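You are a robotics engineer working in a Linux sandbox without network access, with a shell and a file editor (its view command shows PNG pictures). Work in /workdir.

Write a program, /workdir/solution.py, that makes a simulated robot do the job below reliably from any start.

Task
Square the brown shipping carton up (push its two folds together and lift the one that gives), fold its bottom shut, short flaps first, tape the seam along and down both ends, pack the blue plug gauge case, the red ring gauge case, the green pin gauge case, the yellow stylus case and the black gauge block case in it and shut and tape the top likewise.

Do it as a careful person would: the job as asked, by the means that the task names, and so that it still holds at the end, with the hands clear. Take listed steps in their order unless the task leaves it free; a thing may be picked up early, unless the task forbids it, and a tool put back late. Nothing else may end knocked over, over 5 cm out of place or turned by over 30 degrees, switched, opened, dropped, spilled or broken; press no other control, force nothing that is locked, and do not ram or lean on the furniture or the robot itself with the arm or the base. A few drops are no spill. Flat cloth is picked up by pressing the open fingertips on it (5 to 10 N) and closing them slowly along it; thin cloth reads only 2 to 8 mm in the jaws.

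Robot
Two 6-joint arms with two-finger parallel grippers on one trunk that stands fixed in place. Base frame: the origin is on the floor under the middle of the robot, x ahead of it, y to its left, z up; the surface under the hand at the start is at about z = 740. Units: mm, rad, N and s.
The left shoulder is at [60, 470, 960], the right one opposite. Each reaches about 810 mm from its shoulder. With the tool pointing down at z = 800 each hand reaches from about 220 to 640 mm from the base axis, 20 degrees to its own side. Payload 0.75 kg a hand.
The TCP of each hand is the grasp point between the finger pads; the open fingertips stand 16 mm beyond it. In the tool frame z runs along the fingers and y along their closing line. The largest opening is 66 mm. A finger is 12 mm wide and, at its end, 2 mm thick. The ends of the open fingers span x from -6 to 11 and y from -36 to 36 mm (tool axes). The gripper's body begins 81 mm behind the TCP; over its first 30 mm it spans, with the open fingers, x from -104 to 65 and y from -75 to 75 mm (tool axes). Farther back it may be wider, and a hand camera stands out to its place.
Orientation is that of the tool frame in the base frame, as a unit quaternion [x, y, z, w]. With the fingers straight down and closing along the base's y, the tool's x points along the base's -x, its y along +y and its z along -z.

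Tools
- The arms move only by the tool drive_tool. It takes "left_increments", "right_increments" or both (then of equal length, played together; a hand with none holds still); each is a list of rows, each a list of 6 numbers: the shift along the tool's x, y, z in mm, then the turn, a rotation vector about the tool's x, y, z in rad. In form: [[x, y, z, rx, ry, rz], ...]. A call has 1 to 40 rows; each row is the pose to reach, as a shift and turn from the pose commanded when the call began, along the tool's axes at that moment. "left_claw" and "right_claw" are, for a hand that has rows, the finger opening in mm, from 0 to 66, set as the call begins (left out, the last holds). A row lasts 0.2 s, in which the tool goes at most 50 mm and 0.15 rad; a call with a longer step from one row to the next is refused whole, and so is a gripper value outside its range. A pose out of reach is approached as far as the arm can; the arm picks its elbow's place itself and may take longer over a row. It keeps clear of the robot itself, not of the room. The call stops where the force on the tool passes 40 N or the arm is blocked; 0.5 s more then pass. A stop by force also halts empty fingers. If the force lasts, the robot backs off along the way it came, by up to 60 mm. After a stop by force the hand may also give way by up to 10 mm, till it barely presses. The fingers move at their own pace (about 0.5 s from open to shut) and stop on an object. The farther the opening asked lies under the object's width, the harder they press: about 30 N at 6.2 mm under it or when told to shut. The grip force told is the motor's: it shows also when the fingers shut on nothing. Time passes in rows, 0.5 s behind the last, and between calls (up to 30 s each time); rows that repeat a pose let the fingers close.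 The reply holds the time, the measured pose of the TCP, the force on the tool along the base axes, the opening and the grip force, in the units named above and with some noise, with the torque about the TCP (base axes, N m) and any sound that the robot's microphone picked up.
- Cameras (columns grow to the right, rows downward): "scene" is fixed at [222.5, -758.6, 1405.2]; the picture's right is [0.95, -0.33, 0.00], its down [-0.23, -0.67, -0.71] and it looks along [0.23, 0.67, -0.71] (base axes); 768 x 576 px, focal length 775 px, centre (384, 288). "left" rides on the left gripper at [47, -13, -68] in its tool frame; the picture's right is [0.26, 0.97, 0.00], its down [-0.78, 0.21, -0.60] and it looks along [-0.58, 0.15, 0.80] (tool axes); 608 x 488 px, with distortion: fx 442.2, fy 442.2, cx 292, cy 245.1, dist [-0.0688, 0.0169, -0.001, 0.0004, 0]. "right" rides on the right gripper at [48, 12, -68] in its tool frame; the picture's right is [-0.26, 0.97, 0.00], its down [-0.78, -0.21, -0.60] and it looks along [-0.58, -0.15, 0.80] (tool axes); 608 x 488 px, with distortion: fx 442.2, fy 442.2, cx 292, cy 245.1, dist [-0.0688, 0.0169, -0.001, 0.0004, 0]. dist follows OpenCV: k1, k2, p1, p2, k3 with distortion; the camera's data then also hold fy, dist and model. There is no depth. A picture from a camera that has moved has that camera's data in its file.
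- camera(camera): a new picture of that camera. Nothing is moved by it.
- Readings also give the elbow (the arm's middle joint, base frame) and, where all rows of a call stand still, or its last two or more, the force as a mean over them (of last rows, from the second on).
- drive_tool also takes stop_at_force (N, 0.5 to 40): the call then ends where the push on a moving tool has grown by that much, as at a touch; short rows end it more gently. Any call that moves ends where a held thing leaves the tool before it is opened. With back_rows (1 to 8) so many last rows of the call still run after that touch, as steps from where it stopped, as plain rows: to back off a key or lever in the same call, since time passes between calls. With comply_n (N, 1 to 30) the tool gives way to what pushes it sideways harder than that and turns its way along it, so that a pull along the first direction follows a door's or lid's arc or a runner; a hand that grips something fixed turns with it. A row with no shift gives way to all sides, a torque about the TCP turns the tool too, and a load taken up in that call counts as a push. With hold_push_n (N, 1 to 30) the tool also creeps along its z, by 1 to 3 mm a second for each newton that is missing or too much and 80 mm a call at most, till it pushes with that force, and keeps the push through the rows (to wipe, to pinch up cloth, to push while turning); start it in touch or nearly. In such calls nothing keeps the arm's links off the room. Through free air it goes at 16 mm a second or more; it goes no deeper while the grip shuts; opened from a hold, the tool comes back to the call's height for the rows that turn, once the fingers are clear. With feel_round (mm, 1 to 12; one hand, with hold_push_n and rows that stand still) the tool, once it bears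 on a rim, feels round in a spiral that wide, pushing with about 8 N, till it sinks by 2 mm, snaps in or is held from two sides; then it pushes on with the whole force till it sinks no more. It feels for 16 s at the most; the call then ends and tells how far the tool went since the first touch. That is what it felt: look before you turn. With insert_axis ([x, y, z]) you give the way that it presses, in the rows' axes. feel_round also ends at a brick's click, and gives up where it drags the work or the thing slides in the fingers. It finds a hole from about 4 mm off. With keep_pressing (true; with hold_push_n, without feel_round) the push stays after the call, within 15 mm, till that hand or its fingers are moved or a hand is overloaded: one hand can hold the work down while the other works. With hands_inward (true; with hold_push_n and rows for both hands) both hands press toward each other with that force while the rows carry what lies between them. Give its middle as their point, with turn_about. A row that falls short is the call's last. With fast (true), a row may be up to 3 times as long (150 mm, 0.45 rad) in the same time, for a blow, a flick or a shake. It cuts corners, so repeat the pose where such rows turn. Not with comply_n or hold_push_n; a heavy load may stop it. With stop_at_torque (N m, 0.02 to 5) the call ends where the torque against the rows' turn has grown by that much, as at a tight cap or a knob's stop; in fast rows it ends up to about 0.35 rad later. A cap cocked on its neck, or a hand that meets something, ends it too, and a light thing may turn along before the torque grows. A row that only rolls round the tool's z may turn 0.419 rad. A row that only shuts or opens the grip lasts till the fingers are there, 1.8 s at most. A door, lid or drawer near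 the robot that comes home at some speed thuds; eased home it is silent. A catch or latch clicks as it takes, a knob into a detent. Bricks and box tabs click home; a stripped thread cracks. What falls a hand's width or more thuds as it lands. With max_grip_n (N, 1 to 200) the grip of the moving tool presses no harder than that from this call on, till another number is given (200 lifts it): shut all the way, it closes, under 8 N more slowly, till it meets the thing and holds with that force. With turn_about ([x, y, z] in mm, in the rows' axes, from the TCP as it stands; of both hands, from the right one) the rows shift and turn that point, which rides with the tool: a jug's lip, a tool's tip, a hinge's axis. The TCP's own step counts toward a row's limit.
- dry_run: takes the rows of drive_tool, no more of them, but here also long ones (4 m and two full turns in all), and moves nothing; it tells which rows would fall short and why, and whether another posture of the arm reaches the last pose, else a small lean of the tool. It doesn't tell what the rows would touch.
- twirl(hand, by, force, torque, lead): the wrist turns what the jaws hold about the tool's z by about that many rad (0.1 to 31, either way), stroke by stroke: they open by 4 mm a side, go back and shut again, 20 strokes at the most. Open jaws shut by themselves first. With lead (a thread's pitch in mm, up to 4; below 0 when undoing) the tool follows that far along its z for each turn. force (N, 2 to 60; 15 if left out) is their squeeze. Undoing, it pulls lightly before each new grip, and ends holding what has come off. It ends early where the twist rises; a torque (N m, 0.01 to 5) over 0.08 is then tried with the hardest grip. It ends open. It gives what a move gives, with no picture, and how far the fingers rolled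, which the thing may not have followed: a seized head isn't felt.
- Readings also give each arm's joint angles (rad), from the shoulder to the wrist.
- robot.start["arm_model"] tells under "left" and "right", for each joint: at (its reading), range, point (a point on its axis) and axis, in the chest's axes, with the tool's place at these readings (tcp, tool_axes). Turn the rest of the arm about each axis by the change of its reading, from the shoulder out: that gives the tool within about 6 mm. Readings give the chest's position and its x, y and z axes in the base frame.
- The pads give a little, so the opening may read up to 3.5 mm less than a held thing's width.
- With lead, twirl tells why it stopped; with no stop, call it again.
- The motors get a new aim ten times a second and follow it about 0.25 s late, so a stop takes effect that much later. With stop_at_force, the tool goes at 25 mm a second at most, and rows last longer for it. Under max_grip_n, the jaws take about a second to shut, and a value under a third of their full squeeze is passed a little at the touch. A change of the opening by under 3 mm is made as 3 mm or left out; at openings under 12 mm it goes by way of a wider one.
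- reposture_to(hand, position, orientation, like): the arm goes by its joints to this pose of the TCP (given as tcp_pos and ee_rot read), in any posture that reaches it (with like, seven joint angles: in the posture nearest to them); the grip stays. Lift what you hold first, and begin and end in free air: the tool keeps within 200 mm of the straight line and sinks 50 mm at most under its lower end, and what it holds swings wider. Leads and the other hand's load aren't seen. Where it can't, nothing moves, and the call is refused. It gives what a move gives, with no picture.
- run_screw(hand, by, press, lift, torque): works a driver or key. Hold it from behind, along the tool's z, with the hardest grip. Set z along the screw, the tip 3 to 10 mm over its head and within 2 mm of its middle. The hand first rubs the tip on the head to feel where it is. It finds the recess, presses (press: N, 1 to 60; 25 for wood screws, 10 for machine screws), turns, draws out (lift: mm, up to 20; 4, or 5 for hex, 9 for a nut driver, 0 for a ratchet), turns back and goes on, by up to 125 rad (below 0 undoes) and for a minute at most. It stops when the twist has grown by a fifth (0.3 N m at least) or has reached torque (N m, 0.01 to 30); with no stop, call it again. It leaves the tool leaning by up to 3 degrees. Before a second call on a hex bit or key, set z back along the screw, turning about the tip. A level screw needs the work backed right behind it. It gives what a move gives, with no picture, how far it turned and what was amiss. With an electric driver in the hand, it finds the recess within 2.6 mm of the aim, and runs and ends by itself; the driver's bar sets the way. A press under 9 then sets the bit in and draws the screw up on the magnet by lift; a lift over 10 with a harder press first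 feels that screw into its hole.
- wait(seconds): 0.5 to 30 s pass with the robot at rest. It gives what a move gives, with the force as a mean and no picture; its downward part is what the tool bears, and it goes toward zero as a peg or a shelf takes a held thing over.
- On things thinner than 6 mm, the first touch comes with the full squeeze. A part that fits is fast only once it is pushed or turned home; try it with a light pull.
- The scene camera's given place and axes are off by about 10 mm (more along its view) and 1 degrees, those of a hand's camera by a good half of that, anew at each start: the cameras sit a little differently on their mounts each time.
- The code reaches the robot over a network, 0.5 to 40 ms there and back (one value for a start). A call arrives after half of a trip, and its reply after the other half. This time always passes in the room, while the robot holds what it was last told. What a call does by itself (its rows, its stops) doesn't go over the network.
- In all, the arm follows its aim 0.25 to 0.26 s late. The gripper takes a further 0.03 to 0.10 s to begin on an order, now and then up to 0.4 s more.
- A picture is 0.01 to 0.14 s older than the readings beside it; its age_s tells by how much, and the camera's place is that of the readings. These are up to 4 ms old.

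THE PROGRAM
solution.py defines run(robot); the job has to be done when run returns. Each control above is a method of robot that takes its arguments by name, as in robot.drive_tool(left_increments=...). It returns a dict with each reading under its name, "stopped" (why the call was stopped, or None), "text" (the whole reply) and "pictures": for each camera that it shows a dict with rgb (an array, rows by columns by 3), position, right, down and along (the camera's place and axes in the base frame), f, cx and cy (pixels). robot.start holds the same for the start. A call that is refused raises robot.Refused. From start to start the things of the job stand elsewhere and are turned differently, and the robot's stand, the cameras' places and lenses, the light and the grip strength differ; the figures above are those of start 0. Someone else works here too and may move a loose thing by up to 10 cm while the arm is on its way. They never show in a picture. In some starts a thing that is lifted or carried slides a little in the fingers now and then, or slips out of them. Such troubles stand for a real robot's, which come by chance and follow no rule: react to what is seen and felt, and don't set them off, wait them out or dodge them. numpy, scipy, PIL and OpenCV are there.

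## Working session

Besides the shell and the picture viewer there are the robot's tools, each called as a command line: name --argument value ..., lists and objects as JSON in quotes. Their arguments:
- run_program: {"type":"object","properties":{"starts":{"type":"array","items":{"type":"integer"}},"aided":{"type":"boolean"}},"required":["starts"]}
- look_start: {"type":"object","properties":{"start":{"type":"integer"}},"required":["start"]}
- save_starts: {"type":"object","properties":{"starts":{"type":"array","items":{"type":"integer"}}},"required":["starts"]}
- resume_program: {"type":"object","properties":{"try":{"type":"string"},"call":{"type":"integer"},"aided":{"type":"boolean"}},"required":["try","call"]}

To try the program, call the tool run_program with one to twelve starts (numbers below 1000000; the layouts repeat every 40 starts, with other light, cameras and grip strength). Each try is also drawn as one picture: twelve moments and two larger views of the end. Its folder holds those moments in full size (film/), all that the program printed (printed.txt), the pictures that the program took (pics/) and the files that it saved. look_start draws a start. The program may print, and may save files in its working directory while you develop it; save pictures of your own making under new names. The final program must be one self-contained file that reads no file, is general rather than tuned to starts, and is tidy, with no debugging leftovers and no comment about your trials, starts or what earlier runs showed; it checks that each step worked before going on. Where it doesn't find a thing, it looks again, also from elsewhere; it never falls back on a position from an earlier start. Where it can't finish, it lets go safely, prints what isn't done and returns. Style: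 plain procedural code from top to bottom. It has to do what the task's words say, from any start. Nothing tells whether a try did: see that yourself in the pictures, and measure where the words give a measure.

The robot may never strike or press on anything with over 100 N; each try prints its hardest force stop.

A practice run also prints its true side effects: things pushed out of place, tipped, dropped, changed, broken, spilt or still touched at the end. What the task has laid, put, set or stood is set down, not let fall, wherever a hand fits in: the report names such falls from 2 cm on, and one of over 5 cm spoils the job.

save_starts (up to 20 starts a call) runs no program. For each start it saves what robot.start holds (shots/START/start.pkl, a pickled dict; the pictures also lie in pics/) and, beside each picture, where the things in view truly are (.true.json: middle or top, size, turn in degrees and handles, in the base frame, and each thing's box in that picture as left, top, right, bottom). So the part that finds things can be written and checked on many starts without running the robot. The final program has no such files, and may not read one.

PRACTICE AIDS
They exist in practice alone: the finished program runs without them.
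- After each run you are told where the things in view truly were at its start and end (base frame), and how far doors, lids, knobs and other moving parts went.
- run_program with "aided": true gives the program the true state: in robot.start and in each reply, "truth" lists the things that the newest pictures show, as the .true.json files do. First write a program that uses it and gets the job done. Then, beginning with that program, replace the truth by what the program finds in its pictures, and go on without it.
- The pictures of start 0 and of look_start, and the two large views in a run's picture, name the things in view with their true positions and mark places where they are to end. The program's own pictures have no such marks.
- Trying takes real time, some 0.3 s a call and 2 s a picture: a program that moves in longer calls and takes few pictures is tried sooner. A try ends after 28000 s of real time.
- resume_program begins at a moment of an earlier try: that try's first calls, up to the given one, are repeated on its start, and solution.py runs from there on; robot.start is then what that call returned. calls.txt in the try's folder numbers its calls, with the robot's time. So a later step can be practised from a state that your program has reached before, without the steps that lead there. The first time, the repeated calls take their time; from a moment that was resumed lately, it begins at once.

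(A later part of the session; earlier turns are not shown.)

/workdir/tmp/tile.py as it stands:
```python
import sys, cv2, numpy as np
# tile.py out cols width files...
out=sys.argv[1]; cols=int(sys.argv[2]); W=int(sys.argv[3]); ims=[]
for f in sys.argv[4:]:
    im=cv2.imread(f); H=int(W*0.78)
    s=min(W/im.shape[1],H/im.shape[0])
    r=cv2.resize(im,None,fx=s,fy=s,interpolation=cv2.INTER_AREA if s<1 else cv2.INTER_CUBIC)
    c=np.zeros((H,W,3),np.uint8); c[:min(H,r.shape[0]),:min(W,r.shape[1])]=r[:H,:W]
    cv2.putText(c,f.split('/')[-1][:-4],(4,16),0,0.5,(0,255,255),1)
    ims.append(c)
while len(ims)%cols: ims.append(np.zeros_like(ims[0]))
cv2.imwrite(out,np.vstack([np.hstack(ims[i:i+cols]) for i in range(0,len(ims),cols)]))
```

```bash
cd /workdir; for r in 015 020 021 026; do echo "=== $r"; sed -n '5,$p' runs/${r}_start38/solution.py; done; for r in 015 020; do cut -c1-190 runs/${r}_start38/printed.txt; done; cut -c1-190 runs/021_start38/printed.txt | head -14; cut -c1-190 runs/026_start38/printed.txt
```

```text
=== 015
    try: main(b)
    finally: b.save(); print(' '*1500)
def main(b):
    b.path(left=[([400,150,950],frame(-Z,Y))],right=[([400,-400,950],frame(-Z,-Y))])
    b.pic('right','scene')
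    C,R,th=b.ct(); C[2]=743.5; u=-R[:,0]; u[2]=0; u=unit(u)
    def RL(a): a=rad(a); return frame(-Z*np.cos(a)-u*np.sin(a),u)
    def RR(a): a=rad(a); return frame(-Z*np.cos(a)-u*np.sin(a),-u)
    L=lambda p,a=27:(p-RL(a)@[-5,0,13],RL(a))
    Rt=lambda p,a=0:(p-RR(a)@[-8,0,6],RR(a))
    FL=C+118*u; FR=C-278*u+Z*6
    b.path(left=[L(FL+u*10+Z*40)],right=[Rt(FR-u*10+Z*70)])
    b.path(left=[L(FL+u*10-Z*7)],right=[Rt(FR-u*10-Z*7)],v=12)
    b.path(left=[L(FL-u*18-Z*6)],right=[Rt(FR+u*20-Z*2)],v=8,hold=2)
    def pose(t):
        s=130*(1-np.cos(rad(min(t,90)))); d=-u*np.cos(rad(t))+Z*np.sin(rad(t))
        k=np.interp(t,[0,12,35],[20,20,8])
        return L(FL-u*(s+k-2)-Z*5), Rt(C-u*(115+s)+d*(163-k),np.interp(t,[20,100],[0,25]))
    t0=2
    for t in (8,14,25,45,70,90,100):
        P=[pose(x) for x in np.linspace(t0,t,4)[1:]]; t0=t
        b.path(left=[p[0] for p in P],right=[p[1] for p in P],v=6 if t<30 else 12,tag=str(t))
        if t in(14,45,100): b.pic('scene')
    b.pic('left','right','scene')
=== 020
    try: main(b)
    finally: b.save(); print(' '*1500)
def main(b):
    b.resume('015_start38',11)
    u=Y; C=np.array([410,-100,743.5])
    def RL(a): a=rad(a); return frame(-Z*np.cos(a)-u*np.sin(a),u)
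    def RR(a): a=rad(a); return frame(-Z*np.cos(a)-u*np.sin(a),-u)
    L=lambda p,a=27:(p-RL(a)@[-5,0,13],RL(a))
    Rt=lambda p,a=0:(p-RR(a)@[-8,0,6],RR(a))
    FL=C+118*u
    def pose(t,k=None):
        s=np.interp(t,[45,60],[38,90]); d=-u*np.cos(rad(t))+Z*np.sin(rad(t))
        k=np.interp(t,[45,70,85,100,120],[8,12,22,22,10]) if k is None else k
        return L(FL-u*(s+6)-Z*np.interp(t,[45,60],[5,-2])-X*10,np.interp(t,[50,70],[27,45])), Rt(C-u*(115+s)+d*(163-k),np.interp(t,[20,80],[0,27]))
    t0=45
    for t in (60,70,80,86):
        P=[pose(x) for x in np.linspace(t0,t,4)[1:]]; t0=t
        b.path(left=[p[0] for p in P],right=[p[1] for p in P],v=10,tag=str(t))
    b.pic('scene')
    b.by('left',[0,20,0],v=5); b.by('left',[0,20,40],v=10); b.by('left',[0,120,80])
    for t in (100,120,135,148,135,120,105,90,80):
        P=[pose(x)[1] for x in np.linspace(t0,t,4)[1:]]; t0=t
        b.path(right=P,v=12,tag=str(t))
        if t==148: b.pic('scene')
    b.by('right',[0,-20,40])
    b.pic('left','right','scene'); print(b.angles())
=== 021
    try: main(b)
    finally: b.save(); print(' '*1500)
def main(b):
    b.resume('020_start38',33)
    b.pic('scene')
    C,R,th=b.ct(); C[2]=743.5; u=-R[:,0]; u[2]=0; u=unit(u); w=np.cross(u,Z)
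    RR=frame(-Z,-u)
    def top(t,k): 
        d=-u*np.cos(rad(t))+Z*np.sin(rad(t))
        return (C-u*(115-18)+Z*3.5+d*(160-k)-RR@[2,0,16],RR)
    t0=np.degrees(th)
    b.path(right=[top(t0,-25)]); b.path(right=[top(t0,16)],v=8,hold=1)
    for t in (100,120,135,145,135,110,90):
        P=[top(x,np.interp(x,[100,130],[16,4])) for x in np.linspace(t0,t,4)[1:]]; t0=t
        b.path(right=P,v=12,tag=str(t),hold=1)
    b.by('right',[0,0,60])
    b.pic('scene')
    C,R,th=b.ct(); u=-R[:,0]; u[2]=0; u=unit(u); w=np.cross(u,Z); M=C+Z*80
    G=M+Z*35
    def hand(h,out,ang=0,at=G):
        s=-SIDE[h]; a=rad(20)
        R=frame(-s*u*np.cos(a)+w*np.sin(a),-w); p=s*u*(118.5+out)-R@[8,0,16]
        T=rot(u,rad(ang))
        return at+T@p,T@R
    for h in HANDS:
        for ang in (0,45,90): print(h,ik(h,*hand(h,0,ang)))
    b.path(left=[hand('left',50,0,G+Z*100)],right=[hand('right',50,0,G+Z*100)],left_claw=50,right_claw=50)
    b.path(left=[hand('left',15)],right=[hand('right',15)])
    b.path(left=[hand('left',-12)],right=[hand('right',-12)],v=6,hold=1)
    b.pic('scene')
    W=[(0,60),(30,95),(60,95),(90,60),(90,35)]
    for a,z in W:
        at=M+Z*(35+z)+w*35*np.sin(rad(a))
        b.path(left=[hand('left',-12,a,at)],right=[hand('right',-12,a,at)],v=12,w=0.08)
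    b.pic('scene')
    at=M+Z*(131-83.5-3)+w*35
    b.path(left=[hand('left',-12,90,at)],right=[hand('right',-12,90,at)],v=6,hold=1)
    b.path(left=[hand('left',25,90,at)],right=[hand('right',25,90,at)],v=10,hold=1)
    b.pic('scene')
=== 026
    try: main()
    finally: save()
def main():
    mv(right=[(goal('right')[0]+[0,-60,60],goal('right')[1])])
    pic('scene')
    M,u,w,_=cframe()
    def pinch(M,ang,bend,back=0):
        T=rot(u,rad(ang)); B=rot(u,rad(ang+bend))
        z=B@w
        return M+T@(-50.5*w+81.7*Z)-z*(35+back),frame(z,-u)
    def low(ang): return 740+130.5*np.sin(rad(ang))+83.5*np.cos(rad(ang))
    for a in (0,45,90):
        p,R=pinch(M,a,20*(1-a/90)); print(ik('right',p,R),ik('right',p,R@rot(Z,np.pi)))
    mv(right=[(pinch(M,0,20,90)[0]+Z*60,pinch(M,0,20)[1])],by_joints=True,right_claw=60)
    mv(right=[pinch(M,0,20,90),pinch(M,0,20)],speed=15)
    pic('scene')
    mv(right=[pinch(M,0,20)],right_claw=0,hold=4); print(S['now']['right_gripper_width'])
    for a in (15,30,50,70,90):
        m=M+u*150*a/90-w*10*a/90; m[2]=low(a)
        mv(str(a),right=[pinch(m,a,20*(1-a/90))],speed=10,turn=0.07)
    pic('scene')
    mv(right=[goal('right')],right_claw=30,hold=3)
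    mv(right=[pinch(m,90,0,100)])
    pic('scene')
#1  l p[397 151 953] e[-3  1  3] r[0 0 0] F[-6  6 -2] w66  | #1  r p[ 398 -397  955] e[-2  3  5] r[ 1 -1  0] F[0 0 3] w66  | ton[ 410 -100  742] y-90.0 t0 gun[ 435 -470  769] y0.0 t0
#4  l p[410  40 796] e[0 2 4] r[0 0 0] F[-4  3  1] w66  | #4  r p[ 411 -394  831] e[1 2 6] r[1 0 0] F[2 0 2] w66  | ton[ 410 -100  742] y-90.0 t0 gun[ 435 -470  769] y0.0 t0
#5  l p[409  38 758] e[-1 -1 12] r[0 0 0] F[-8 12 15] w66  | #5  r p[ 413 -390  757] e[3 6 9] r[ 1 -1  0] F[-3 -1 14] w66  | ton[ 410 -100  742] y-90.0 t0 gun[ 434 -471  769] y0.0 t0
#6  l p[422  20 759] e[12 10 12] r[ 0 -1  0] F[-8 25 18] w66  | #6  r p[ 412 -384  757] e[  2 -18   4] r[0 0 0] F[ -5 -23   9] w66  | ton[ 407 -102  743] y-89.0 t0 gun[ 434 -471  769] y0.0 t
#7 8 l p[424  21 759] e[14 12 11] r[ 0 -1  0] F[-8 23 16] w66  | #7 8 r p[ 407 -384  759] e[ -3 -18 -11] r[-1  1 -1] F[  2 -19  -3] w66  | ton[ 407 -102  743] y-91.0 t1 gun[ 434 -471  769] y
#8 14 l p[424  20 759] e[14 13 11] r[ 0 -1  0] F[-8 26 18] w66  | #8 14 r p[ 406 -384  773] e[ -4 -17 -11] r[-1  2 -2] F[  3 -17  -3] w66  | LW=7 RW=7 ton[ 407 -102  743] y-91.0 t1 gun[ 434 
#10 25 l p[425  17 759] e[15 12 11] r[ 0 -1  0] F[-8 22 16] w66  | #10 25 r p[ 404 -381  802] e[ -6 -10 -11] r[ 0  2 -2] F[ 1 -9 -4] w66  | LW=18 RW=18 ton[ 407 -106  743] y-91.0 t1 gun[ 434
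#11 45 l p[426  -5 759] e[16 11 11] r[ 0 -1  0] F[-8 22 13] w66  | #11 45 r p[ 407 -379  850] e[ -3  -9 -10] r[ 0  2 -2] F[ 1 -7 -1] w66  | LW=37 RW=37 ton[ 408 -129  743] y-91.0 t1 gun[ 434
#13 70 l p[430 -49 759] e[20 14 12] r[ 0 -1  0] F[-7 25 15] w66  | #13 70 r p[ 411 -369  895] e[  1 -10  -2] r[ 0  0 -2] F[ 1 -8  6] w66  | LW=64 RW=63 ton[ 412 -174  743] y-91.0 t1
  !! reach left 600.6848559320821
                                                                                                                                                                                              
Traceback (most recent call last):
  File "solution.py", line 5, in run
    try: main(b)
         ~~~~^^^
  File "solution.py", line 26, in main
    b.path(left=[p[0] for p in P],right=[p[1] for p in P],v=6 if t<30 else 12,tag=str(t))
    ~~~~~~^^^^^^^^^^^^^^^^^^^^^^^^^^^^^^^^^^^^^^^^^^^^^^^^^^^^^^^^^^^^^^^^^^^^^^^^^^^^^^^
  File "/workdir/dev/lib.py", line 69, in path
    if abs(q[4])<0.15 or np.any(q<LIM[:,0]) or np.any(q>LIM[:,1]): raise RuntimeError(f'joint {h} {q} {p}')
                                                                   ^^^^^^^^^^^^^^^^^^^^^^^^^^^^^^^^^^^^^^^^
RuntimeError: joint left [ 0.9  1.2  0.6  0.3  1.  -0.8] [410.6 -99.5 750. ]
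#12 60 l p[416 -52 759] e[16 15  6] r[ 1 -1  0] F[-7 27 16] w66  | #12 60 r p[ 408 -399  878] e[ -2 -12  -6] r[ 0  1 -1] F[  1 -10   5] w66  | LW=52 RW=52 ton[ 403 -177  744] y-89.0 t1 gun[ 
#13 70 l p[417 -58 759] e[17  7  7] r[ 0 -1  1] F[ 3 14 11] w66  | #13 70 r p[ 411 -371  901] e[ 1 -9  7] r[0 0 0] F[ -5 -10  10] w66  | LW=67 RW=67 ton[ 404 -185  745] y-89.0 t1
#14 80 l p[417 -58 758] e[17  7  7] r[ 0 -1  1] F[ 3 11  8] w66  | #14 80 r p[ 411 -344  911] e[ 1 -9 16] r[ 0 -1  1] F[-11 -11  21] w66  | LW=77 RW=77 ton[ 404 -186  745] y-88.0 t2
#15 86 l p[417 -58 758] e[17  7  7] r[ 0 -1  1] F[ 3 10  8] w66  | #15 86 r p[ 411 -326  915] e[ 1 -6 21] r[ 0 -1  1] F[-12 -10  25] w66  | LW=84 RW=84 ton[ 405 -186  745] y-88.0 t2
#17  l p[406 -50 758] e[ 6 -5  7] r[-1  0  1] F[ 7 -9  4] w66  | LW=82 RW=82 ton[ 403 -185  742] y-87.0 t0
#18  l p[398 -25 775] e[ -2   0 -17] r[1 1 0] F[ 5 -5 -4] w66  | LW=82 RW=82 ton[ 403 -185  742] y-87.0 t0
#19  l p[401  90 860] e[  1  -4 -11] r[0 1 0] F[ 5 -4 -3] w66  | LW=82 RW=82 ton[ 403 -185  742] y-87.0 t0
#20 100 r p[ 410 -283  915] e[ 0  2 24] r[ 2 -1  2] F[-10  -2  26] w66  | LW=97 RW=97 ton[ 403 -185  742] y-87.0 t0
#21 120 r p[ 411 -234  888] e[ 1 -1  3] r[1 0 0] F[-6 -6  1] w66  | LW=119 RW=119 ton[ 405 -183  742] y-87.0 t0
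#22 135 r p[ 410 -203  865] e[ 0 -1  4] r[1 0 0] F[-6 -6  1] w66  | LW=133 RW=133 ton[ 405 -182  742] y-87.0 t0
#23 148 r p[ 416 -185  855] e[ 6 -5 21] r[ 1 -1  1] F[ -8 -13  21] w66  | LW=135 RW=135 ton[ 410 -163  742] y-87.0 t0
#25 135 r p[ 409 -200  848] e[ -1   1 -12] r[-1  1  0] F[ 7  6 -1] w66  | LW=133 RW=133 ton[ 410 -163  742] y-87.0 t0
#26 120 r p[ 408 -231  874] e[ -2   2 -11] r[0 1 0] F[ 6  6 -1] w66  | LW=118 RW=118 ton[ 410 -162  742] y-87.0 t0
#27 105 r p[ 409 -270  882] e[-1  2 -9] r[0 1 0] F[ 6  5 -1] w66  | LW=105 RW=105 ton[ 410 -162  742] y-87.0 t0
#28 90 r p[ 409 -307  885] e[-1  2 -8] r[0 1 0] F[ 6  5 -2] w66  | LW=93 RW=93 ton[ 410 -162  742] y-87.0 t0
#29 80 r p[ 408 -333  886] e[-2  2 -9] r[0 1 0] F[ 6  4 -2] w66  | LW=83 RW=83 ton[ 410 -162  742] y-87.0 t0
#30  r p[ 407 -352  923] e[ -3   2 -11] r[0 1 0] F[ 1  1 -3] w66  | LW=81 RW=81 ton[ 410 -162  742] y-87.0 t0
LW=81 RW=81 ton[ 410 -162  742] y-87.0 t0
                                                                                                                                                                                              
#35  r p[ 413 -288  934] e[ -4  -2 -12] r[-1  2  0] F[ 1  0 -3] w66  | LW=81 RW=81 ton[ 410 -162  742] y-87.0 t0
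#36  r p[ 417 -279  923] e[ 2  0 18] r[ 1 -1  0] F[-3 -3 27] w66  | LW=81 RW=81 ton[ 410 -162  742] y-87.0 t0
#37 100 r p[ 415 -228  923] e[ 1  4 18] r[ 2 -2  0] F[-5 -1 15] w66  | LW=100 RW=100 ton[ 410 -162  742] y-87.0 t0
#38 120 r p[ 410 -180  901] e[-2  1  6] r[1 0 0] F[-5 -4  2] w66  | LW=122 RW=122 ton[ 408 -171  742] y-87.0 t0
#39 135 r p[ 409 -149  877] e[ 0 -2  4] r[0 0 0] F[-6 -4  2] w66  | LW=135 RW=135 ton[ 408 -170  742] y-87.0 t0
#40 145 r p[ 415 -132  878] e[ 6 -3 26] r[ 1 -2  0] F[ -9 -12  21] w66  | LW=135 RW=135 ton[ 414 -154  742] y-87.0 t0
#41 135 r p[ 410 -139  877] e[1 8 4] r[ 1 -1  0] F[6 7 8] w66  | LW=135 RW=135 ton[ 409 -160  742] y-87.0 t0
#42 110 r p[ 410 -204  894] e[-3  2 -8] r[0 1 0] F[6 5 1] w66  | LW=126 RW=126 ton[ 407 -205  742] y-89.0 t0
#43 90 r p[ 414 -254  901] e[-1  3 -6] r[0 1 0] F[5 5 1] w66  | RW=122 ton[ 411 -243  742] y-90.0 t0
#44  r p[ 411 -256  953] e[ -3   0 -14] r[0 2 0] F[ 1  1 -3] w66  | LW=94 RW=94 ton[ 411 -243  742] y-90.0 t0
left [ 0.9  1.   1.4  2.8  0.9 -1.3]
left [ 0.9  0.9  1.4  2.4  0.6 -0.3]
left [0.8 0.9 1.2 1.7 0.7 1.1]
right [-0.3  0.7  2.2  1.6  1.6 -1.4]
#47  r[ 412 -318  996] e[ 1  1 -2] F[-1  1 -4]  | LW=90 M[ 411 -243  824] r[0 0 0]
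[ 1.2  0.1  2.5 -1.7  1.1  1. ] [ 1.2  0.1  2.5 -1.7  1.1 -2.1]
[ 0.8  0.   2.1 -0.7  0.7 -0.4] [ 0.8  0.   2.1 -0.7  0.7  2.8]
[ 0.5  0.5  1.3 -0.   1.3 -1.1] [ 0.5  0.5  1.3 -0.   1.3  2.1]
#49  r[ 258 -246 1000] e[ 0 -1 -2] F[ 0  5 -2]  | LW=90 M[ 411 -243  824] r[0 0 0]
#50  r[ 341 -246  911] e[-2 -1 -1] F[-1 -4  2]  | LW=90 M[ 411 -243  824] r[0 0 0]
#52  r[ 343 -244  912] e[1 1 0] F[-1 -3  4]  | BBF=-13 LW=90 M[ 414 -242  824] r[0 1 0]
3.5
#53 15 r[ 365 -219  957] e[0 1 0] F[ 0  1 -4]  | BBF=-9 LW=91 M[ 410 -221  853] r[ 0 17  0]
#54 30 r[ 390 -195  987] e[-1  0  0] F[-2 -5  0]  | BBF=-8 LW=92 M[ 407 -200  876] r[ 0 32  0]
#55 50 r[ 424 -162 1000] e[-1  0 -1] F[-4 -5 -2]  | BBF=-4 LW=95 M[ 402 -176  892] r[  0 -37   0]
#56 70 r[ 457 -129  984] e[-1 -1 -1] F[-6 -5 -3]  | LW=99 M[ 403 -153  890] r[  0 -17   1]
#57 90 r[485 -98 945] e[ 2 -3  5] F[-10  -9   3]  | LW=90 M[403 -98 872] r[0 1 1]
#59  r[485 -98 945] e[ 2 -3  5] F[-4 -3 -2]  | LW=90 M[401 -98 871] r[0 0 1]
                                                                                                                                                                                              
Traceback (most recent call last):
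  File "solution.py", line 5, in run
    try: main()
         ~~~~^^
  File "solution.py", line 27, in main
    mv(right=[pinch(m,90,0,100)])
    ~~^^^^^^^^^^^^^^^^^^^^^^^^^^^
  File "/workdir/dev/aid.py", line 47, in mv
    r=move(**k); show(tag,[h for h in HANDS if k.get(h)]); return r
  File "/workdir/dev/mo.py", line 181, in move
    raise Trouble(f'the {h} arm cannot go there {Q.min(0).round(2)} {Q.max(0).round(2)}')
mo.Trouble: the right arm cannot go there [ 0.7  0.9  0.2 -0.   1.8 -0.8] [ 0.7  1.   0.5 -0.   2.  -0.8]
```

```bash
cd /workdir; for r in 030 031 032 037 040 043 044 045 055; do echo "=== $r $(sed -n 4p runs/${r}_start38/solution.py)"; sed -n '8,$p' runs/${r}_start38/solution.py; done
```

```text
=== 030     start(robot,'028_start38',61)
    pic('scene')
    M,u,w,_=cframe(); boxes()
    mv(right=[goal('right')],right_claw=66,left=[goal('left')],left_claw=66,hold=2)
    H=M+Z*47
    def tip(h,a,r=48,out=0):
        o=u if h=='left' else -u
        d=Z*np.cos(rad(a))-o*np.sin(rad(a)); n=o*np.cos(rad(a))+Z*np.sin(rad(a))
        t=np.interp(a,[0,90,160],[25,20,12])
        R=frame(-Z-o*np.tan(rad(t))+w*np.tan(rad(20)),-w)
        return at(H+o*116.7+d*r+n*(3+out)+w*20,R,pt=(6,-34*np.sign(R[:,1]@o),16))
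    def both(*a,**k): return {h:[tip(h,*a,**k)] for h in HANDS}
    print([ik(h,*tip(h,a)[:2]) for h in HANDS for a in (0,160)])
    for h in HANDS: go('',h,tip(h,0,48,25))
    for a in (0,25,50,75,100,120,140,152,164):
        if not mv(str(a),**both(a),speed=10): break
    pic('scene')
    for a in (140,110,80): mv(**both(a),speed=10)
    mv(**both(20,110))
    pic('scene')
=== 031     start(robot,'030_start38',79)
    pic('scene')
    M,u,w,_=cframe(); boxes()
    H=M+Z*47
    def tip(h,a,r=48,out=0):
        o=u if h=='left' else -u
        d=Z*np.cos(rad(a))-o*np.sin(rad(a)); n=o*np.cos(rad(a))+Z*np.sin(rad(a))
        t=np.interp(a,[0,90,160,175],[25,20,12,3])
        R=frame(-Z-o*np.tan(rad(t))+w*np.tan(rad(20)),-w)
        return at(H+o*116.7+d*r+n*(3+out)+w*20,R,pt=(6,-34*np.sign(R[:,1]@o),16))
    def both(*a,**k): return {h:[tip(h,b,**k) for b in a] for h in HANDS}
    mv(**both(60))
    for top,wait in ((164,0),(164,20),(178,0),(178,20)):
        mv(f'{top} {wait}',**both(90,115,140,152,top),speed=10)
        if wait: call('wait',seconds=wait); show()
        mv(**both(140,110,80,60),speed=10)
    call('wait',seconds=25); show()
    mv(**both(20,r=110))
    pic('scene')
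=== 032     start(robot,'031_start38',94)
    pic('scene')
    M,u,w,_=cframe(); boxes()
    mv(right=[goal('right')],right_claw=0,left=[goal('left')],left_claw=0,hold=2)
    H=M+Z*50.5
    def tip(h,a,r=60,out=0):
        o=-w if h=='left' else w
        d=Z*np.cos(rad(a))-o*np.sin(rad(a)); n=o*np.cos(rad(a))+Z*np.sin(rad(a))
        R=lean(u-0.5*w,45,-u) if h=='left' else lean(-u,30,u)
        return at(H+o*81.7+d*r+n*(3+out)+u*(5 if h=='left' else -5),R)
    def both(*a,**k): return {h:[tip(h,b,**k) for b in a] for h in HANDS}
    for h in HANDS: go('',h,tip(h,0,60,35))
    for a in (0,20,45,70,85,95,102):
        if not mv(str(a),**both(a),speed=10): break
    pic('scene')
    for n in (0,1,2,6):
        if n: mv(**both(70,85,102),speed=10)
        for i in range(n): call('wait',seconds=30)
        show()
        mv(f'after {n}',**both(70,40),speed=10)
    mv(**both(20,r=110,out=20))
    pic('scene')
=== 037     start(robot,'032_start38',124)
    pic('scene')
    M,u,w,_=cframe(); boxes()
    S['things']['carton']=(M-Z*10,_,np.array([120,120,85.]))
    RL=lean(u,50,-u); top=M+Z*54
    go('','left',at(top+Z*70,RL),left_claw=66)
    mv(left=[at(top+Z*40,RL),at(top,RL,-12*Z,(8,0,16))],speed=8,hold=2)
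    RL=lean(Y,55,-Y)
    mv(left=[at(top-Y*85,RL,-12*Z-7*Y,(8,0,16))],speed=8,hold=2)
    p,R=goal('left'); mv(left=[(p+Z*70,R)],speed=10)
    pic('scene')
    M,u,w,_=cframe(); top=M+Z*54; S['things']['carton']=(M-Z*10,_,np.array([120,120,85.]))
    D=frame(-Z*np.cos(rad(10))+X*np.sin(rad(10)),-X)
    go('','right',([333,-488,850],D),right_claw=66)
    mv(right=[([333,-487,779],D)],speed=15)
    mv(right=[goal('right')],right_claw=0,hold=4)
    S['right']['load']=(2,np.zeros(3))
    mv(right=[([345,-488,838],D),([375,-488,898],D),([405,-488,958],D)],speed=8)
    S['right']['load']=(4,np.array([0,0,150.]))
    mv(right=[([405,-488,1060],D)],speed=15,turn=0.05)
    s=-u
    mv(right=[gun(top+Z*60+s*220,s,10)],speed=15,turn=0.05)
    pic('scene'); print(true_roller())
    RL=lean(u,45,-u)
    go('','left',at(top+u*75+Z*70,RL),left_claw=66)
    mv(left=[at(top+u*75+Z*40,RL),at(top+u*75,RL,-12*Z,(8,0,16))],speed=8,hold=2)
    pic('scene')
    M,u,w,_=cframe(); s=-u; top=M+Z*52.3; E=top+s*118.5
    def step(*way,**k):
        mv(right=list(way),**dict(dict(speed=6,turn=0.05),**k)); print('     want',want(),true_roller())
    def want():
        p,R=goal('right'); return (p+R@S['right']['tip']).round()
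    step(gun(top+Z*50+s*130,s,25),gun(top+Z*40+s*20,s,25),speed=15)
    step(gun(top+Z*12+s*20,s,25),gun(top+Z*12+s*20,s,25,-5*Z),hold=2)
    step(gun(E+Z*12-s*30,s,52,-5*Z+2*s))
    for a in (0,45,90):
        n=Z*np.cos(rad(a))+s*np.sin(rad(a)); t=s*np.cos(rad(a))-Z*np.sin(rad(a))
        step(gun(E+n*12+s*4,s,58,-3*n+2*t),speed=4)
    for d,f in ((10,2),(20,3),(30,4),(40,5),(50,5)):
        step(gun(E+s*12-Z*d,s,58,-f*s-2*Z))
    pic('scene')
    for lam in (45,35,28):
        step(gun(E+s*12-Z*50,s,lam,-4*s),speed=15)
    step(gun(E+s*60-Z*50,s,25))
    step(gun(E+s*150+Z*20,s,10),speed=15)
    pic('scene')
=== 040     start(robot,'038_start38',148)
    pic('scene'); S['slop']=7; S['give']=0.5
    M,u,w,_=cframe(); s=-u; top=M+Z*52.3; E=top+s*118.5
    for d,f in ((14,0),(14,2),(14,4),(14,6),(25,6),(35,6),(35,8),(45,8),(55,8)):
        step(gun(E+s*13-Z*d,s,60,-f*s-1*Z))
    pic('scene')
    for lam in (45,35,28):
        step(gun(E+s*12-Z*50,s,lam,-4*s),speed=15)
    step(gun(E+s*60-Z*50,s,25))
    step(gun(E+s*100,s,50),gun(E+s*130+w*70-Z*50,s,70),speed=15)
    pic('scene')
=== 043     start(robot,'042_start38',176)
    pic('scene'); S['slop']=6.5; S['give']=0.8
    M,u,w,_=cframe(); s=-u; top=M+Z*52.3
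    M,u,w,_=cframe(); s=-u; top=M+Z*52.3; E=top+s*118.5; B=top-s*118.5
    print(B)
    step(gun(B-s*13-Z*40,s,14,1*s))
    for f in (2,4,6):
        step(gun(B-s*13-Z*40,s,14,f*s),hold=1)
    pic('scene')
    step(gun(B-s*13-Z*25,s,15,6*s+2*Z))
    step(gun(B-s*13-Z*5,s,18,6*s+2*Z))
    step(gun(B-s*12+Z*6,s,20,3*s+2*Z))
    step(gun(B-s*5+Z*13,s,22,2*s+1*Z))
    step(gun(B+s*5+Z*12,s,25,2*s-3*Z))
    step(gun(B+s*25+Z*12,s,30,2*s-6*Z))
    step(gun(top+Z*12,s,40,2*s-6*Z),speed=10)
    pic('scene')
    step(gun(E+Z*12-s*15,s,58,-6*Z+2*s),speed=10)
    for a in (0,45,90):
        n=Z*np.cos(rad(a))+s*np.sin(rad(a)); t=s*np.cos(rad(a))-Z*np.sin(rad(a))
        step(gun(E+n*13,s,60,-4*n+2*t),speed=4)
    for d,f in ((12,5),(25,6),(50,6)):
        step(gun(E+s*13-Z*d,s,60,-f*s-1*Z))
    for lam in (45,33):
        step(gun(E+s*13-Z*50,s,lam,-4*s),speed=15)
    step(gun(E+s*60-Z*50,s,30))
    step(gun(E+s*100,s,50),gun(E+s*130+w*70-Z*50,s,70),speed=15)
    p,R=goal('left'); mv(left=[(p+Z*40,R)],speed=10,left_claw=66)
    go('','left',look('left',B+u*170+Z*130-w*40,B,Z))
    pic('scene','left')
=== 044     start(robot,'043_start38',205)
    pic('scene')
    M,u,w,_=cframe(); boxes(); S['things']['carton']=(M-Z*40,_,np.array([120,92,85.]))
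    s=-Y; Nn=np.array([590,-520,740.])
    step(gun(Nn+Z*150-X*60,s,30),gun(Nn+Z*60-X*30,s,7),speed=15)
    print(pose('right')[1].round(2).tolist())
    P0=pose('right')[0]+pose('right')[1]@PIVOT; print(P0)
    S['right']['load']=(2,PIVOT)
    way=[]
    for g in (0,15,30,45,60,75,90):
        a=rad(g); P=np.array([595,-487,740.])-260*(np.sin(a)*X-np.cos(a)*Z)+29*(np.cos(a)*X+np.sin(a)*Z)*min(1,g/15)
        t=rad(25-15*g/90); R=frame(-Z*np.cos(t)+X*np.sin(t),-X)
        if g==0: step((P-R@PIVOT+Z*25-X*10,R)); continue
        step((P-R@PIVOT,R),speed=10)
    S['right'].update(load=None,tip=np.array([2.,0,16]))
    mv(right=[goal('right')],right_claw=50,hold=3)
    p,R=goal('right'); mv(right=[(p+Z*100,R)])
    print(T['red tape gun']['centre'],T['red tape gun']['yaw'])
    pic('scene')
    M,u,w,_=cframe(); A=M-Z*12
    def tool(h,pitch,roll):
        o=u if h=='left' else -u
        return rot(np.cross(o,Z),rad(pitch))@rot(u,rad(roll))@frame(-o,Z)
    def both(A,pitch,roll,f,gap=0):
        return {h:at(A+o*(118.5+gap),tool(h,pitch,roll),-o*f,(3,0,16)) for h,o in(('left',u),('right',-u))}
    for sg in (1,-1):
        print(sg,[[round(margin(h,*both(A+Z*90,0,sg*r,0)[h][:2]),2) for r in(0,45,90,135,180)] for h in HANDS])
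=== 045     start(robot,'044_start38',217)
    pic('scene')
    M,u,w,_=cframe(); A=M-Z*12; boxes(); S['things']['carton']=(M-Z*40,_,np.array([120,85,92.])[[0,2,1]])
    def tool(h,pitch,roll):
        o=u if h=='left' else -u
        return rot(np.cross(o,Z),rad(pitch))@rot(u,rad(-roll))@frame(-o,Z)
    def both(A,pitch,roll,f,gap=0):
        return {h:at(A+o*(118.5+gap),tool(h,pitch,roll),-o*f,(3,0,16)) for h,o in(('left',u),('right',-u))}
    def two(*ws,**k):
        move(**{h:[w_[h] for w_ in ws] for h in HANDS},**dict(dict(speed=10,turn=0.1),**k)); show()
        C,R,_=ct(); print('    tilt',np.degrees(np.arctan2(R[:,1]@w,-R[2,1])).round(), 'th',np.degrees(_).round())
    for h in HANDS: go('',h,both(A,45,0,0,25)[h][:2],**{h+'_claw':0})
    two(both(A,45,0,0,3),both(A,45,0,14),hold=2)
    two(both(A+Z*90,45,0,14),both(A+Z*90,0,0,14))
    pic('scene')
    for r in (45,90,135,180): two(both(A+Z*90,0,r,14))
    pic('scene')
    A[2]=740+52.3+12
    two(both(A+Z*70,50,180,14))
    two(both(A,50,180,14))
    two(both(A,50,180,0,20))
    pic('scene')
=== 055     start(robot,'045_start38',220)
    pic('scene'); boxes()
    def two(*ws,**k):
        move(**{h:[w_[h] for w_ in ws] for h in HANDS},**dict(dict(speed=15,turn=0.1),**k))
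    M,u,w,_=cframe(); S['things']['carton']=(M-Z*40,_,np.array([120,85,92.])[[0,2,1]])
    C=M[:2]
    for (hw,hz),(dw,dz) in (((83.5,91.7),(40,55)),((91.7,83.5),(-8,48))):
        def both(a,lift,f,gap=0,pitch=11):
            G=rot(u,-rad(a)); c=np.r_[C,740+lift+hw*np.sin(rad(a))+hz*np.cos(rad(a))]
            return {h:at(c+G@(dw*w+dz*Z)+o*(119+gap),rot(u,rad(105-a))@lean(o,90-pitch,o),-o*f,(3,0,16)) for h,o in(('left',u),('right',-u))}
        for h in HANDS: travel(h,*both(0,0,0,20)[h][:2],**{h+'_claw':40})
        two(both(0,0,0,3),both(0,0,8),hold=2)
        two(*[both(a,10,8) for a in (0,15,30,45,60,75,90)],both(90,-1,8))
        two(both(90,0,0,20)); show()
        pic('scene')
        M,u,w,_=cframe(); S['things']['carton']=(np.r_[C,830],frame(Z,u),np.array([120,92,92.]))
    go('','left',at([330,150,980],frame(-Z,-X))[:2])
    R=frame(-Z,u)
    go('','right',at(np.r_[M[:2],960]+u*28,R)[:2],right_claw=0)
    pic('scene','right')
    def rel(tag):
        M,u,w,_=cframe(); p,R=pose('right'); d=p+R@[0,0,16]-M
        print(N[0],tag,'u %.1f w %.1f z %.0f'%(d@u,d@w,d[2]+M[2]),'yaw %.1f'%np.degrees(np.arctan2(R[:,0]@w,R[:,0]@u)),'F',np.round(S['now']['right_ft_force']),angles())
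    def to(du,dw,z,**k):
        move(right=[at(np.r_[M[:2],z]+u*du+w*dw,R,pt=(0,0,16))],speed=8,**k); rel(f'{du} {dw} {z} {k}')
    for z in (840,800,760): to(28,0,z)
    pic('scene','right')
    for c in (0,40,66):
        to(28,0,760,right_claw=c); to(28,25,760); to(28,-25,760)
    to(70,-20,760); to(-15,-20,760)
    pic('scene','right')
```

```bash
cd /workdir; for r in 038 042; do echo "=== $r $(sed -n 4p runs/${r}_start38/solution.py)"; sed -n '8,$p' runs/${r}_start38/solution.py; done; for r in 040 043 044; do cut -c1-150 runs/${r}_start38/printed.txt | grep -v '^ *$' | grep -v '>>' | head -24; done; ls runs/043_start38/pics | grep png; python3 tmp/tile.py tmp/a.png 3 620 runs/043_start38/pics/*_scene.png runs/043_start38/pics/2*_left.png
```

```text
=== 038     start(robot,'037_start38',135)
    pic('scene'); print(true_roller())
    M,u,w,_=cframe(); top=M+Z*54; s=-u
    S['gun']=(44,247,0); step(gun(top+Z*60+s*260,s,0),speed=15,hold=3)
    S['gun']=(28,247,0); step(gun(top+Z*60+s*260,s,0),speed=15)
    S['gun']=gun_truth()[2]; step(gun(top+Z*60+s*260,s,0),speed=15)
    RL=lean(u,45,-u)
    go('','left',at(top+u*75+Z*70,RL),left_claw=66)
    mv(left=[at(top+u*75+Z*40,RL),at(top+u*75,RL,-12*Z,(8,0,16))],speed=8,hold=2)
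    pic('scene')
    M,u,w,_=cframe(); s=-u; top=M+Z*52.3; E=top+s*118.5; print(E)
    step(gun(top+Z*50+s*130,s,25),gun(top+Z*40+s*20,s,25),speed=15)
    step(gun(top+Z*12+s*20,s,25),gun(top+Z*12+s*20,s,25,-5*Z),hold=2)
    step(gun(E+Z*12-s*30,s,52,-5*Z+2*s))
    for a in (0,45,90):
        n=Z*np.cos(rad(a))+s*np.sin(rad(a)); t=s*np.cos(rad(a))-Z*np.sin(rad(a))
        step(gun(E+n*12+s*4,s,58,-3*n+2*t),speed=4)
    for d,f in ((10,2),(20,3),(30,4),(40,5),(50,5)):
        step(gun(E+s*12-Z*d,s,58,-f*s-2*Z))
    pic('scene')
    for lam in (45,35,28):
        step(gun(E+s*12-Z*50,s,lam,-4*s),speed=15)
    step(gun(E+s*60-Z*50,s,25))
    step(gun(E+s*100+Z*120,s,0),gun(E+s*60+Z*120+w*130,s,0),speed=15)
    pic('scene')
=== 042     start(robot,'041_start38',169)
    pic('scene'); S['slop']=6.5; S['give']=0.8
    M,u,w,_=cframe(); s=-u; top=M+Z*52.3
    M,u,w,_=cframe(); s=-u; top=M+Z*52.3; E=top+s*118.5; B=top-s*118.5
    o=unit(u-w); RL=lean(o,58,o); RL=rot(RL[:,2],rad(25))@RL; print(RL[:,0]); P=top+u*70-w*60
    mv(left=[at(P+Z*70,goal('left')[1])],left_claw=0); boxes(); S['things']['carton']=(M-Z*40,_,np.array([120,92,85.])); go('','left',at(P+Z*30,RL))
    mv(left=[at(P,RL),at(P,RL,-16*Z)],speed=6,hold=2)
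    step(gun(E+s*100+Z*40,s,40),gun(top+Z*40,s,30),gun(B-s*35+Z*35,s,25),gun(B-s*35-Z*10,s,12),gun(B-s*30-Z*45,s,7),speed=15)
    pic('scene')
    print(B)
    step(gun(B-s*13-Z*45,s,6,-1*-s))
    for f in (2,4,6):
        step(gun(B-s*13-Z*45,s,6,f*s),hold=1)
    pic('scene')
    step(gun(B-s*13-Z*25,s,6,6*s+2*Z))
    step(gun(B-s*13-Z*5,s,8,6*s+2*Z))
    step(gun(B-s*12+Z*6,s,12,3*s+2*Z))
    step(gun(B-s*5+Z*13,s,15,2*s+1*Z))
    step(gun(B+s*5+Z*12,s,18,2*s-3*Z))
    step(gun(B+s*25+Z*12,s,25,2*s-6*Z))
    step(gun(top+Z*12,s,40,2*s-6*Z),speed=10)
    pic('scene')
    step(gun(E+Z*12-s*15,s,58,-6*Z+2*s),speed=10)
    for a in (0,45,90):
        n=Z*np.cos(rad(a))+s*np.sin(rad(a)); t=s*np.cos(rad(a))-Z*np.sin(rad(a))
        step(gun(E+n*13,s,60,-4*n+2*t),speed=4)
    for d,f in ((12,5),(25,6),(50,6)):
        step(gun(E+s*13-Z*d,s,60,-f*s-1*Z))
    for lam in (45,33):
        step(gun(E+s*13-Z*50,s,lam,-4*s),speed=15)
    step(gun(E+s*60-Z*50,s,30))
    step(gun(E+s*100,s,50),gun(E+s*130+w*70-Z*50,s,70),speed=15)
    p,R=goal('left'); mv(left=[(p+Z*40,R)],speed=10,left_claw=66)
    go('','left',look('left',B+u*170+Z*130-w*40,B,Z))
    pic('scene','left')
#150 want [ 377. -290.  909.] F [ 0. -1. -2.] roller[ 375. -294.  898.] rock 7.7 [ 22. 251.   1.] w23.0 | 90 M[ 382 -159  871] r[ 0  0 -2]
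#151 want [ 377. -290.  909.] F [ 0. -1. -3.] roller[ 376. -292.  900.] rock 7.5 [ 22. 251.   2.] w23.0 | 90 M[ 382 -159  871] r[ 0  0 -2]
#152 want [ 377. -290.  909.] F [ 0. -4. -3.] roller[ 376. -292.  900.] rock 7.9 [ 23. 251.   1.] w23.2 | 90 M[ 382 -159  871] r[ 0  0 -2]
#153 want [ 377. -290.  909.] F [-0. -4. -2.] roller[ 375. -292.  900.] rock 8.4 [ 22. 251.   2.] w23.5 | 90 M[ 382 -159  871] r[ 0  0 -2]
#154 want [ 377. -290.  898.] F [-2. -9.  2.] roller[ 376. -292.  895.] rock 8.2 [ 23. 251.   2.] w23.5 | 90 M[ 381 -158  871] r[ 0  0 -2]
#155 want [ 377. -290.  888.] F [-1. -8.  2.] roller[ 377. -292.  885.] rock 8.3 [ 23. 250.   1.] w23.5 | 90 M[ 381 -159  871] r[ 0  0 -2]
#156 want [ 377. -290.  888.] F [-0. -9.  0.] roller[ 376. -291.  884.] rock 8.3 [ 23. 251.   2.] w23.5 | 90 M[ 381 -158  871] r[ 0  0 -2]
#157 want [ 377. -290.  878.] F [ -1. -10.   1.] roller[ 375. -289.  877.] rock 8.1 [ 23. 251.   2.] w23.5 | 90 M[ 381 -156  871] r[ 0  0 -2]
#158 want [ 377. -290.  868.] F [ 0. -9.  2.] roller[ 376. -289.  867.] rock 8.1 [ 23. 251.   1.] w23.5 | 90 M[ 381 -156  871] r[ 0  0 -2]
#160 want [ 377. -289.  873.] F [-0. -4. -8.] roller[ 377. -287.  869.] rock 7.8 [ 22. 251.   1.] w23.5 | 05 M[ 381 -154  871] r[ 0  0 -3]
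#161 want [ 377. -289.  873.] F [-0. -6. -5.] roller[ 378. -292.  870.] rock 8.2 [ 22. 251.   2.] w23.5 | 05 M[ 381 -154  871] r[ 0  0 -3]
#162 want [ 377. -289.  873.] F [ 1. -8. -4.] roller[ 379. -294.  871.] rock 8.1 [ 23. 251.   1.] w23.5 | 05 M[ 381 -154  871] r[ 0  0 -3]
#163 want [ 376. -337.  873.] F [-4.  2. -7.] roller[ 378. -340.  870.] rock 7.0 [ 22. 250.   2.] w23.0 | 05 M[ 381 -154  871] r[ 0  0 -3]
#164 want [ 444. -409.  873.] F [-4.  5. -3.] roller[ 443. -408.  869.] rock 7.2 [ 22. 251.   2.] w23.0 | 05 M[ 381 -154  871] r[ 0  0 -3]
[385.8 -54.2 923.5]
#178 want [387. -41. 884.] F [ 6. 12.  1.] roller[384. -45. 877.] rock -1.0 [ 23. 251.   1.] w21.9 | 05 M[ 379 -172  871] r[ 0  0 -3]
#179 want [387. -41. 884.] F [ -6.  -5. -11.] roller[386. -44. 879.] rock -4.9 [ 22. 252.   1.] w22.7 | 05 M[ 378 -172  871] r[ 0  0 -3]
#180 want [387. -41. 884.] F [ -6.  -5. -11.] roller[388. -44. 879.] rock -5.9 [ 22. 252.   1.] w23.0 | 05 M[ 378 -172  871] r[ 0  0 -3]
#181 want [387. -41. 884.] F [ -6.  -4. -11.] roller[388. -44. 879.] rock -6.5 [ 22. 252.   0.] w23.2 | 05 M[ 378 -172  871] r[ 0  0 -3]
#183 want [387. -41. 899.] F [-2.  2. -9.] roller[389. -44. 889.] rock -6.9 [ 22. 253.   1.] w23.2 | 05 M[ 378 -172  871] r[ 0  0 -3]
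#184 want [387. -41. 919.] F [ 6. 15.  3.] roller[390. -46. 914.] rock -6.3 [ 22. 252.   1.] w23.2 | 05 M[ 378 -172  871] r[ 0  0 -3]
#185 want [386. -42. 930.] F [4. 7. 2.] roller[394. -49. 928.] rock -5.7 [ 22. 253.   1.] w22.7 | 05 M[ 378 -172  871] r[ 0  0 -3]
#186 want [386. -49. 937.] F [6. 9. 3.] roller[390. -56. 932.] rock -3.9 [ 22. 253.   1.] w22.4 | 05 M[ 378 -172  871] r[ 0  0 -3]
#187 want [385. -59. 936.] F [5. 9. 6.] roller[390. -58. 932.] rock -5.6 [ 22. 254.   0.] w23.0 | 05 M[ 378 -172  871] r[ 0  0 -3]
#188 want [384. -79. 936.] F [ 4.  5. 10.] roller[391. -81. 934.] rock -6.1 [ 22. 254.   1.] w23.0 | 05 M[ 378 -172  871] r[ 0  0 -3]
#189 want [ 379. -173.  936.] F [4. 4. 9.] roller[ 384. -171.  933.] rock -6.0 [ 22. 254.   1.] w23.2 | 05 M[ 378 -172  871] r[ 0  0 -3]
#191 want [ 373. -276.  936.] F [0. 2. 6.] roller[ 379. -270.  934.] rock -7.1 [ 22. 255.   1.] w24.0 | 05 M[ 378 -173  871] r[ 0  0 -3]
#192 want [ 372. -291.  937.] F [-4.  3.  0.] roller[ 379. -287.  933.] rock -6.4 [ 21. 255.   2.] w23.5 | 05 M[ 378 -173  871] r[ 0  0 -3]
#193 want [ 372. -300.  933.] F [-2.  2. -1.] roller[ 375. -297.  928.] rock -5.3 [ 22. 255.   1.] w22.7 | 05 M[ 378 -173  871] r[ 0  0 -3]
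#194 want [ 371. -304.  924.] F [ 1.  0. -2.] roller[ 375. -287.  932.] rock 2.9 [ 21. 254.   1.] w21.9 | 05 M[ 378 -173  871] r[ 0  0 -3]
#195 want [ 371. -304.  912.] F [ 0. -1.  1.] roller[ 376. -282.  932.] rock 2.9 [ 21. 253.   1.] w21.9 | 05 M[ 378 -173  871] r[ 0  0 -3]
#196 want [ 371. -304.  899.] F [ 0. -1.  4.] roller[ 375. -274.  933.] rock 0.3 [ 22. 253.   1.] w21.9 | 05 M[ 378 -173  871] r[ 0  0 -3]
#197 want [ 371. -304.  874.] F [ 1. -0.  3.] roller[ 378. -265.  932.] rock -5.2 [ 21. 251.   2.] w22.7 | 05 M[ 378 -173  871] r[ 0  0 -3]
#198 want [ 371. -304.  874.] F [-1. -1.  2.] roller[ 383. -242.  933.] rock -6.0 [ 21. 252.   2.] w23.0 | 05 M[ 378 -173  871] r[ 0  0 -3]
#199 want [ 371. -304.  874.] F [ 0. -2.  6.] roller[ 387. -227.  933.] rock -6.0 [ 21. 251.   2.] w23.2 | 05 M[ 378 -173  871] r[ 0  0 -3]
#200 want [ 369. -351.  874.] F [-4.  4.  3.] roller[ 381. -264.  933.] rock -11.4 [ 22. 251.   1.] w28.4 | 05 M[ 378 -173  871] r[ 0  0 -3]
#201 want [ 435. -425.  874.] F [-3.  6. -4.] roller[ 441. -424.  868.] rock 7.4 [ 21. 252.   2.] w23.0 | 05 M[ 378 -173  871] r[ 0  0 -3]
#202  l[323 -99 962] e[-1  0 -1] F[ 0  1 -3]  | BBF=91 FBF=91 LBF=104 LW=90 RBF=105 M[ 376 -183  871] r[ 0  0 -3]
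#207 want [ 560. -520.  800.] F [10. -3. -2.] roller[ 567. -535.  795.] rock 6.7 [ 21. 252.   1.] w23.0 | 05 M[ 376 -182  871] r[ 0  0 -3]
[[-0.92, 0.0, 0.38], [0.07, 0.98, 0.17], [-0.37, 0.18, -0.91]]
[ 560.5 -518.3 1048.6]
#208 want [ 593. -534.  779.] F [ 1. -0. -1.] roller[ 594. -537.  772.] rock 3.5 [ 22. 252.   0.] w22.1 | 90 M[ 376 -182  871] r[ 0  0 -3]
#209 want [ 553. -534.  752.] F [9. 0. 3.] roller[ 561. -538.  753.] rock 3.8 [ 22. 253.   1.] w21.9 | 90 M[ 376 -182  871] r[ 0  0 -3]
#210 want [ 477. -534.  734.] F [ 5.  2. 11.] roller[ 530. -555.  756.] rock 7.6 [ 15. 251.   1.] w23.0 | 05 M[ 376 -182  871] r[ 0  0 -3]
#211 want [ 408. -534.  699.] F [-2.  1. 22.] roller[ 532. -559.  758.] rock 8.1 [ -0. 238.  -5.] w24.0 | 05 M[ 376 -183  871] r[ 0  0 -3]
#212 want [ 350. -534.  651.] F [ 3. -1.  1.] roller[ 571. -541.  764.] rock 4.4 [-36. 232. -10.] w22.7 | 05 M[ 376 -183  871] r[ 0  0 -3]
#213 want [ 306. -534.  593.] F [ 1. -2.  1.] roller[ 573. -528.  770.] rock 1.2 [-58. 232. -10.] w21.9 | 05 M[ 376 -183  871] r[ 0  0 -3]
#214 want [ 279. -534.  529.] F [1. 0. 2.] roller[ 565. -523.  770.] rock 0.2 [-77. 230. -11.] w21.9 | 90 M[ 376 -183  871] r[ 0  0 -3]
#215  r[ 333 -488  763] e[-1 -1 -1] F[1 1 2]  | BBF=91 FBF=91 LBF=104 LW=90 M[ 376 -183  871] r[ 0  0 -3]
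#216  r[ 333 -490  862] e[ 0 -3 -2] F[ 0 -1 -4]  | BBF=91 FBF=91 LBF=104 LW=90 RBF=105 M[ 376 -183  871] r[ 0  0 -3]
[424.0, -474.0, 769.0] 0.0
1 [[np.float64(0.48), np.float64(0.48), np.float64(0.49), np.float64(-0.06), np.float64(0.49)], [np.float64(0.55), np.float64(0.55), np.float64(0.55),
-1 [[np.float64(0.48), np.float64(0.48), np.float64(0.48), np.float64(0.49), np.float64(0.49)], [np.float64(0.55), np.float64(0.55), np.float64(0.55),
229_scene.png
230_scene.png
235_scene.png
243_scene.png
257_scene.png
258_left.png
```

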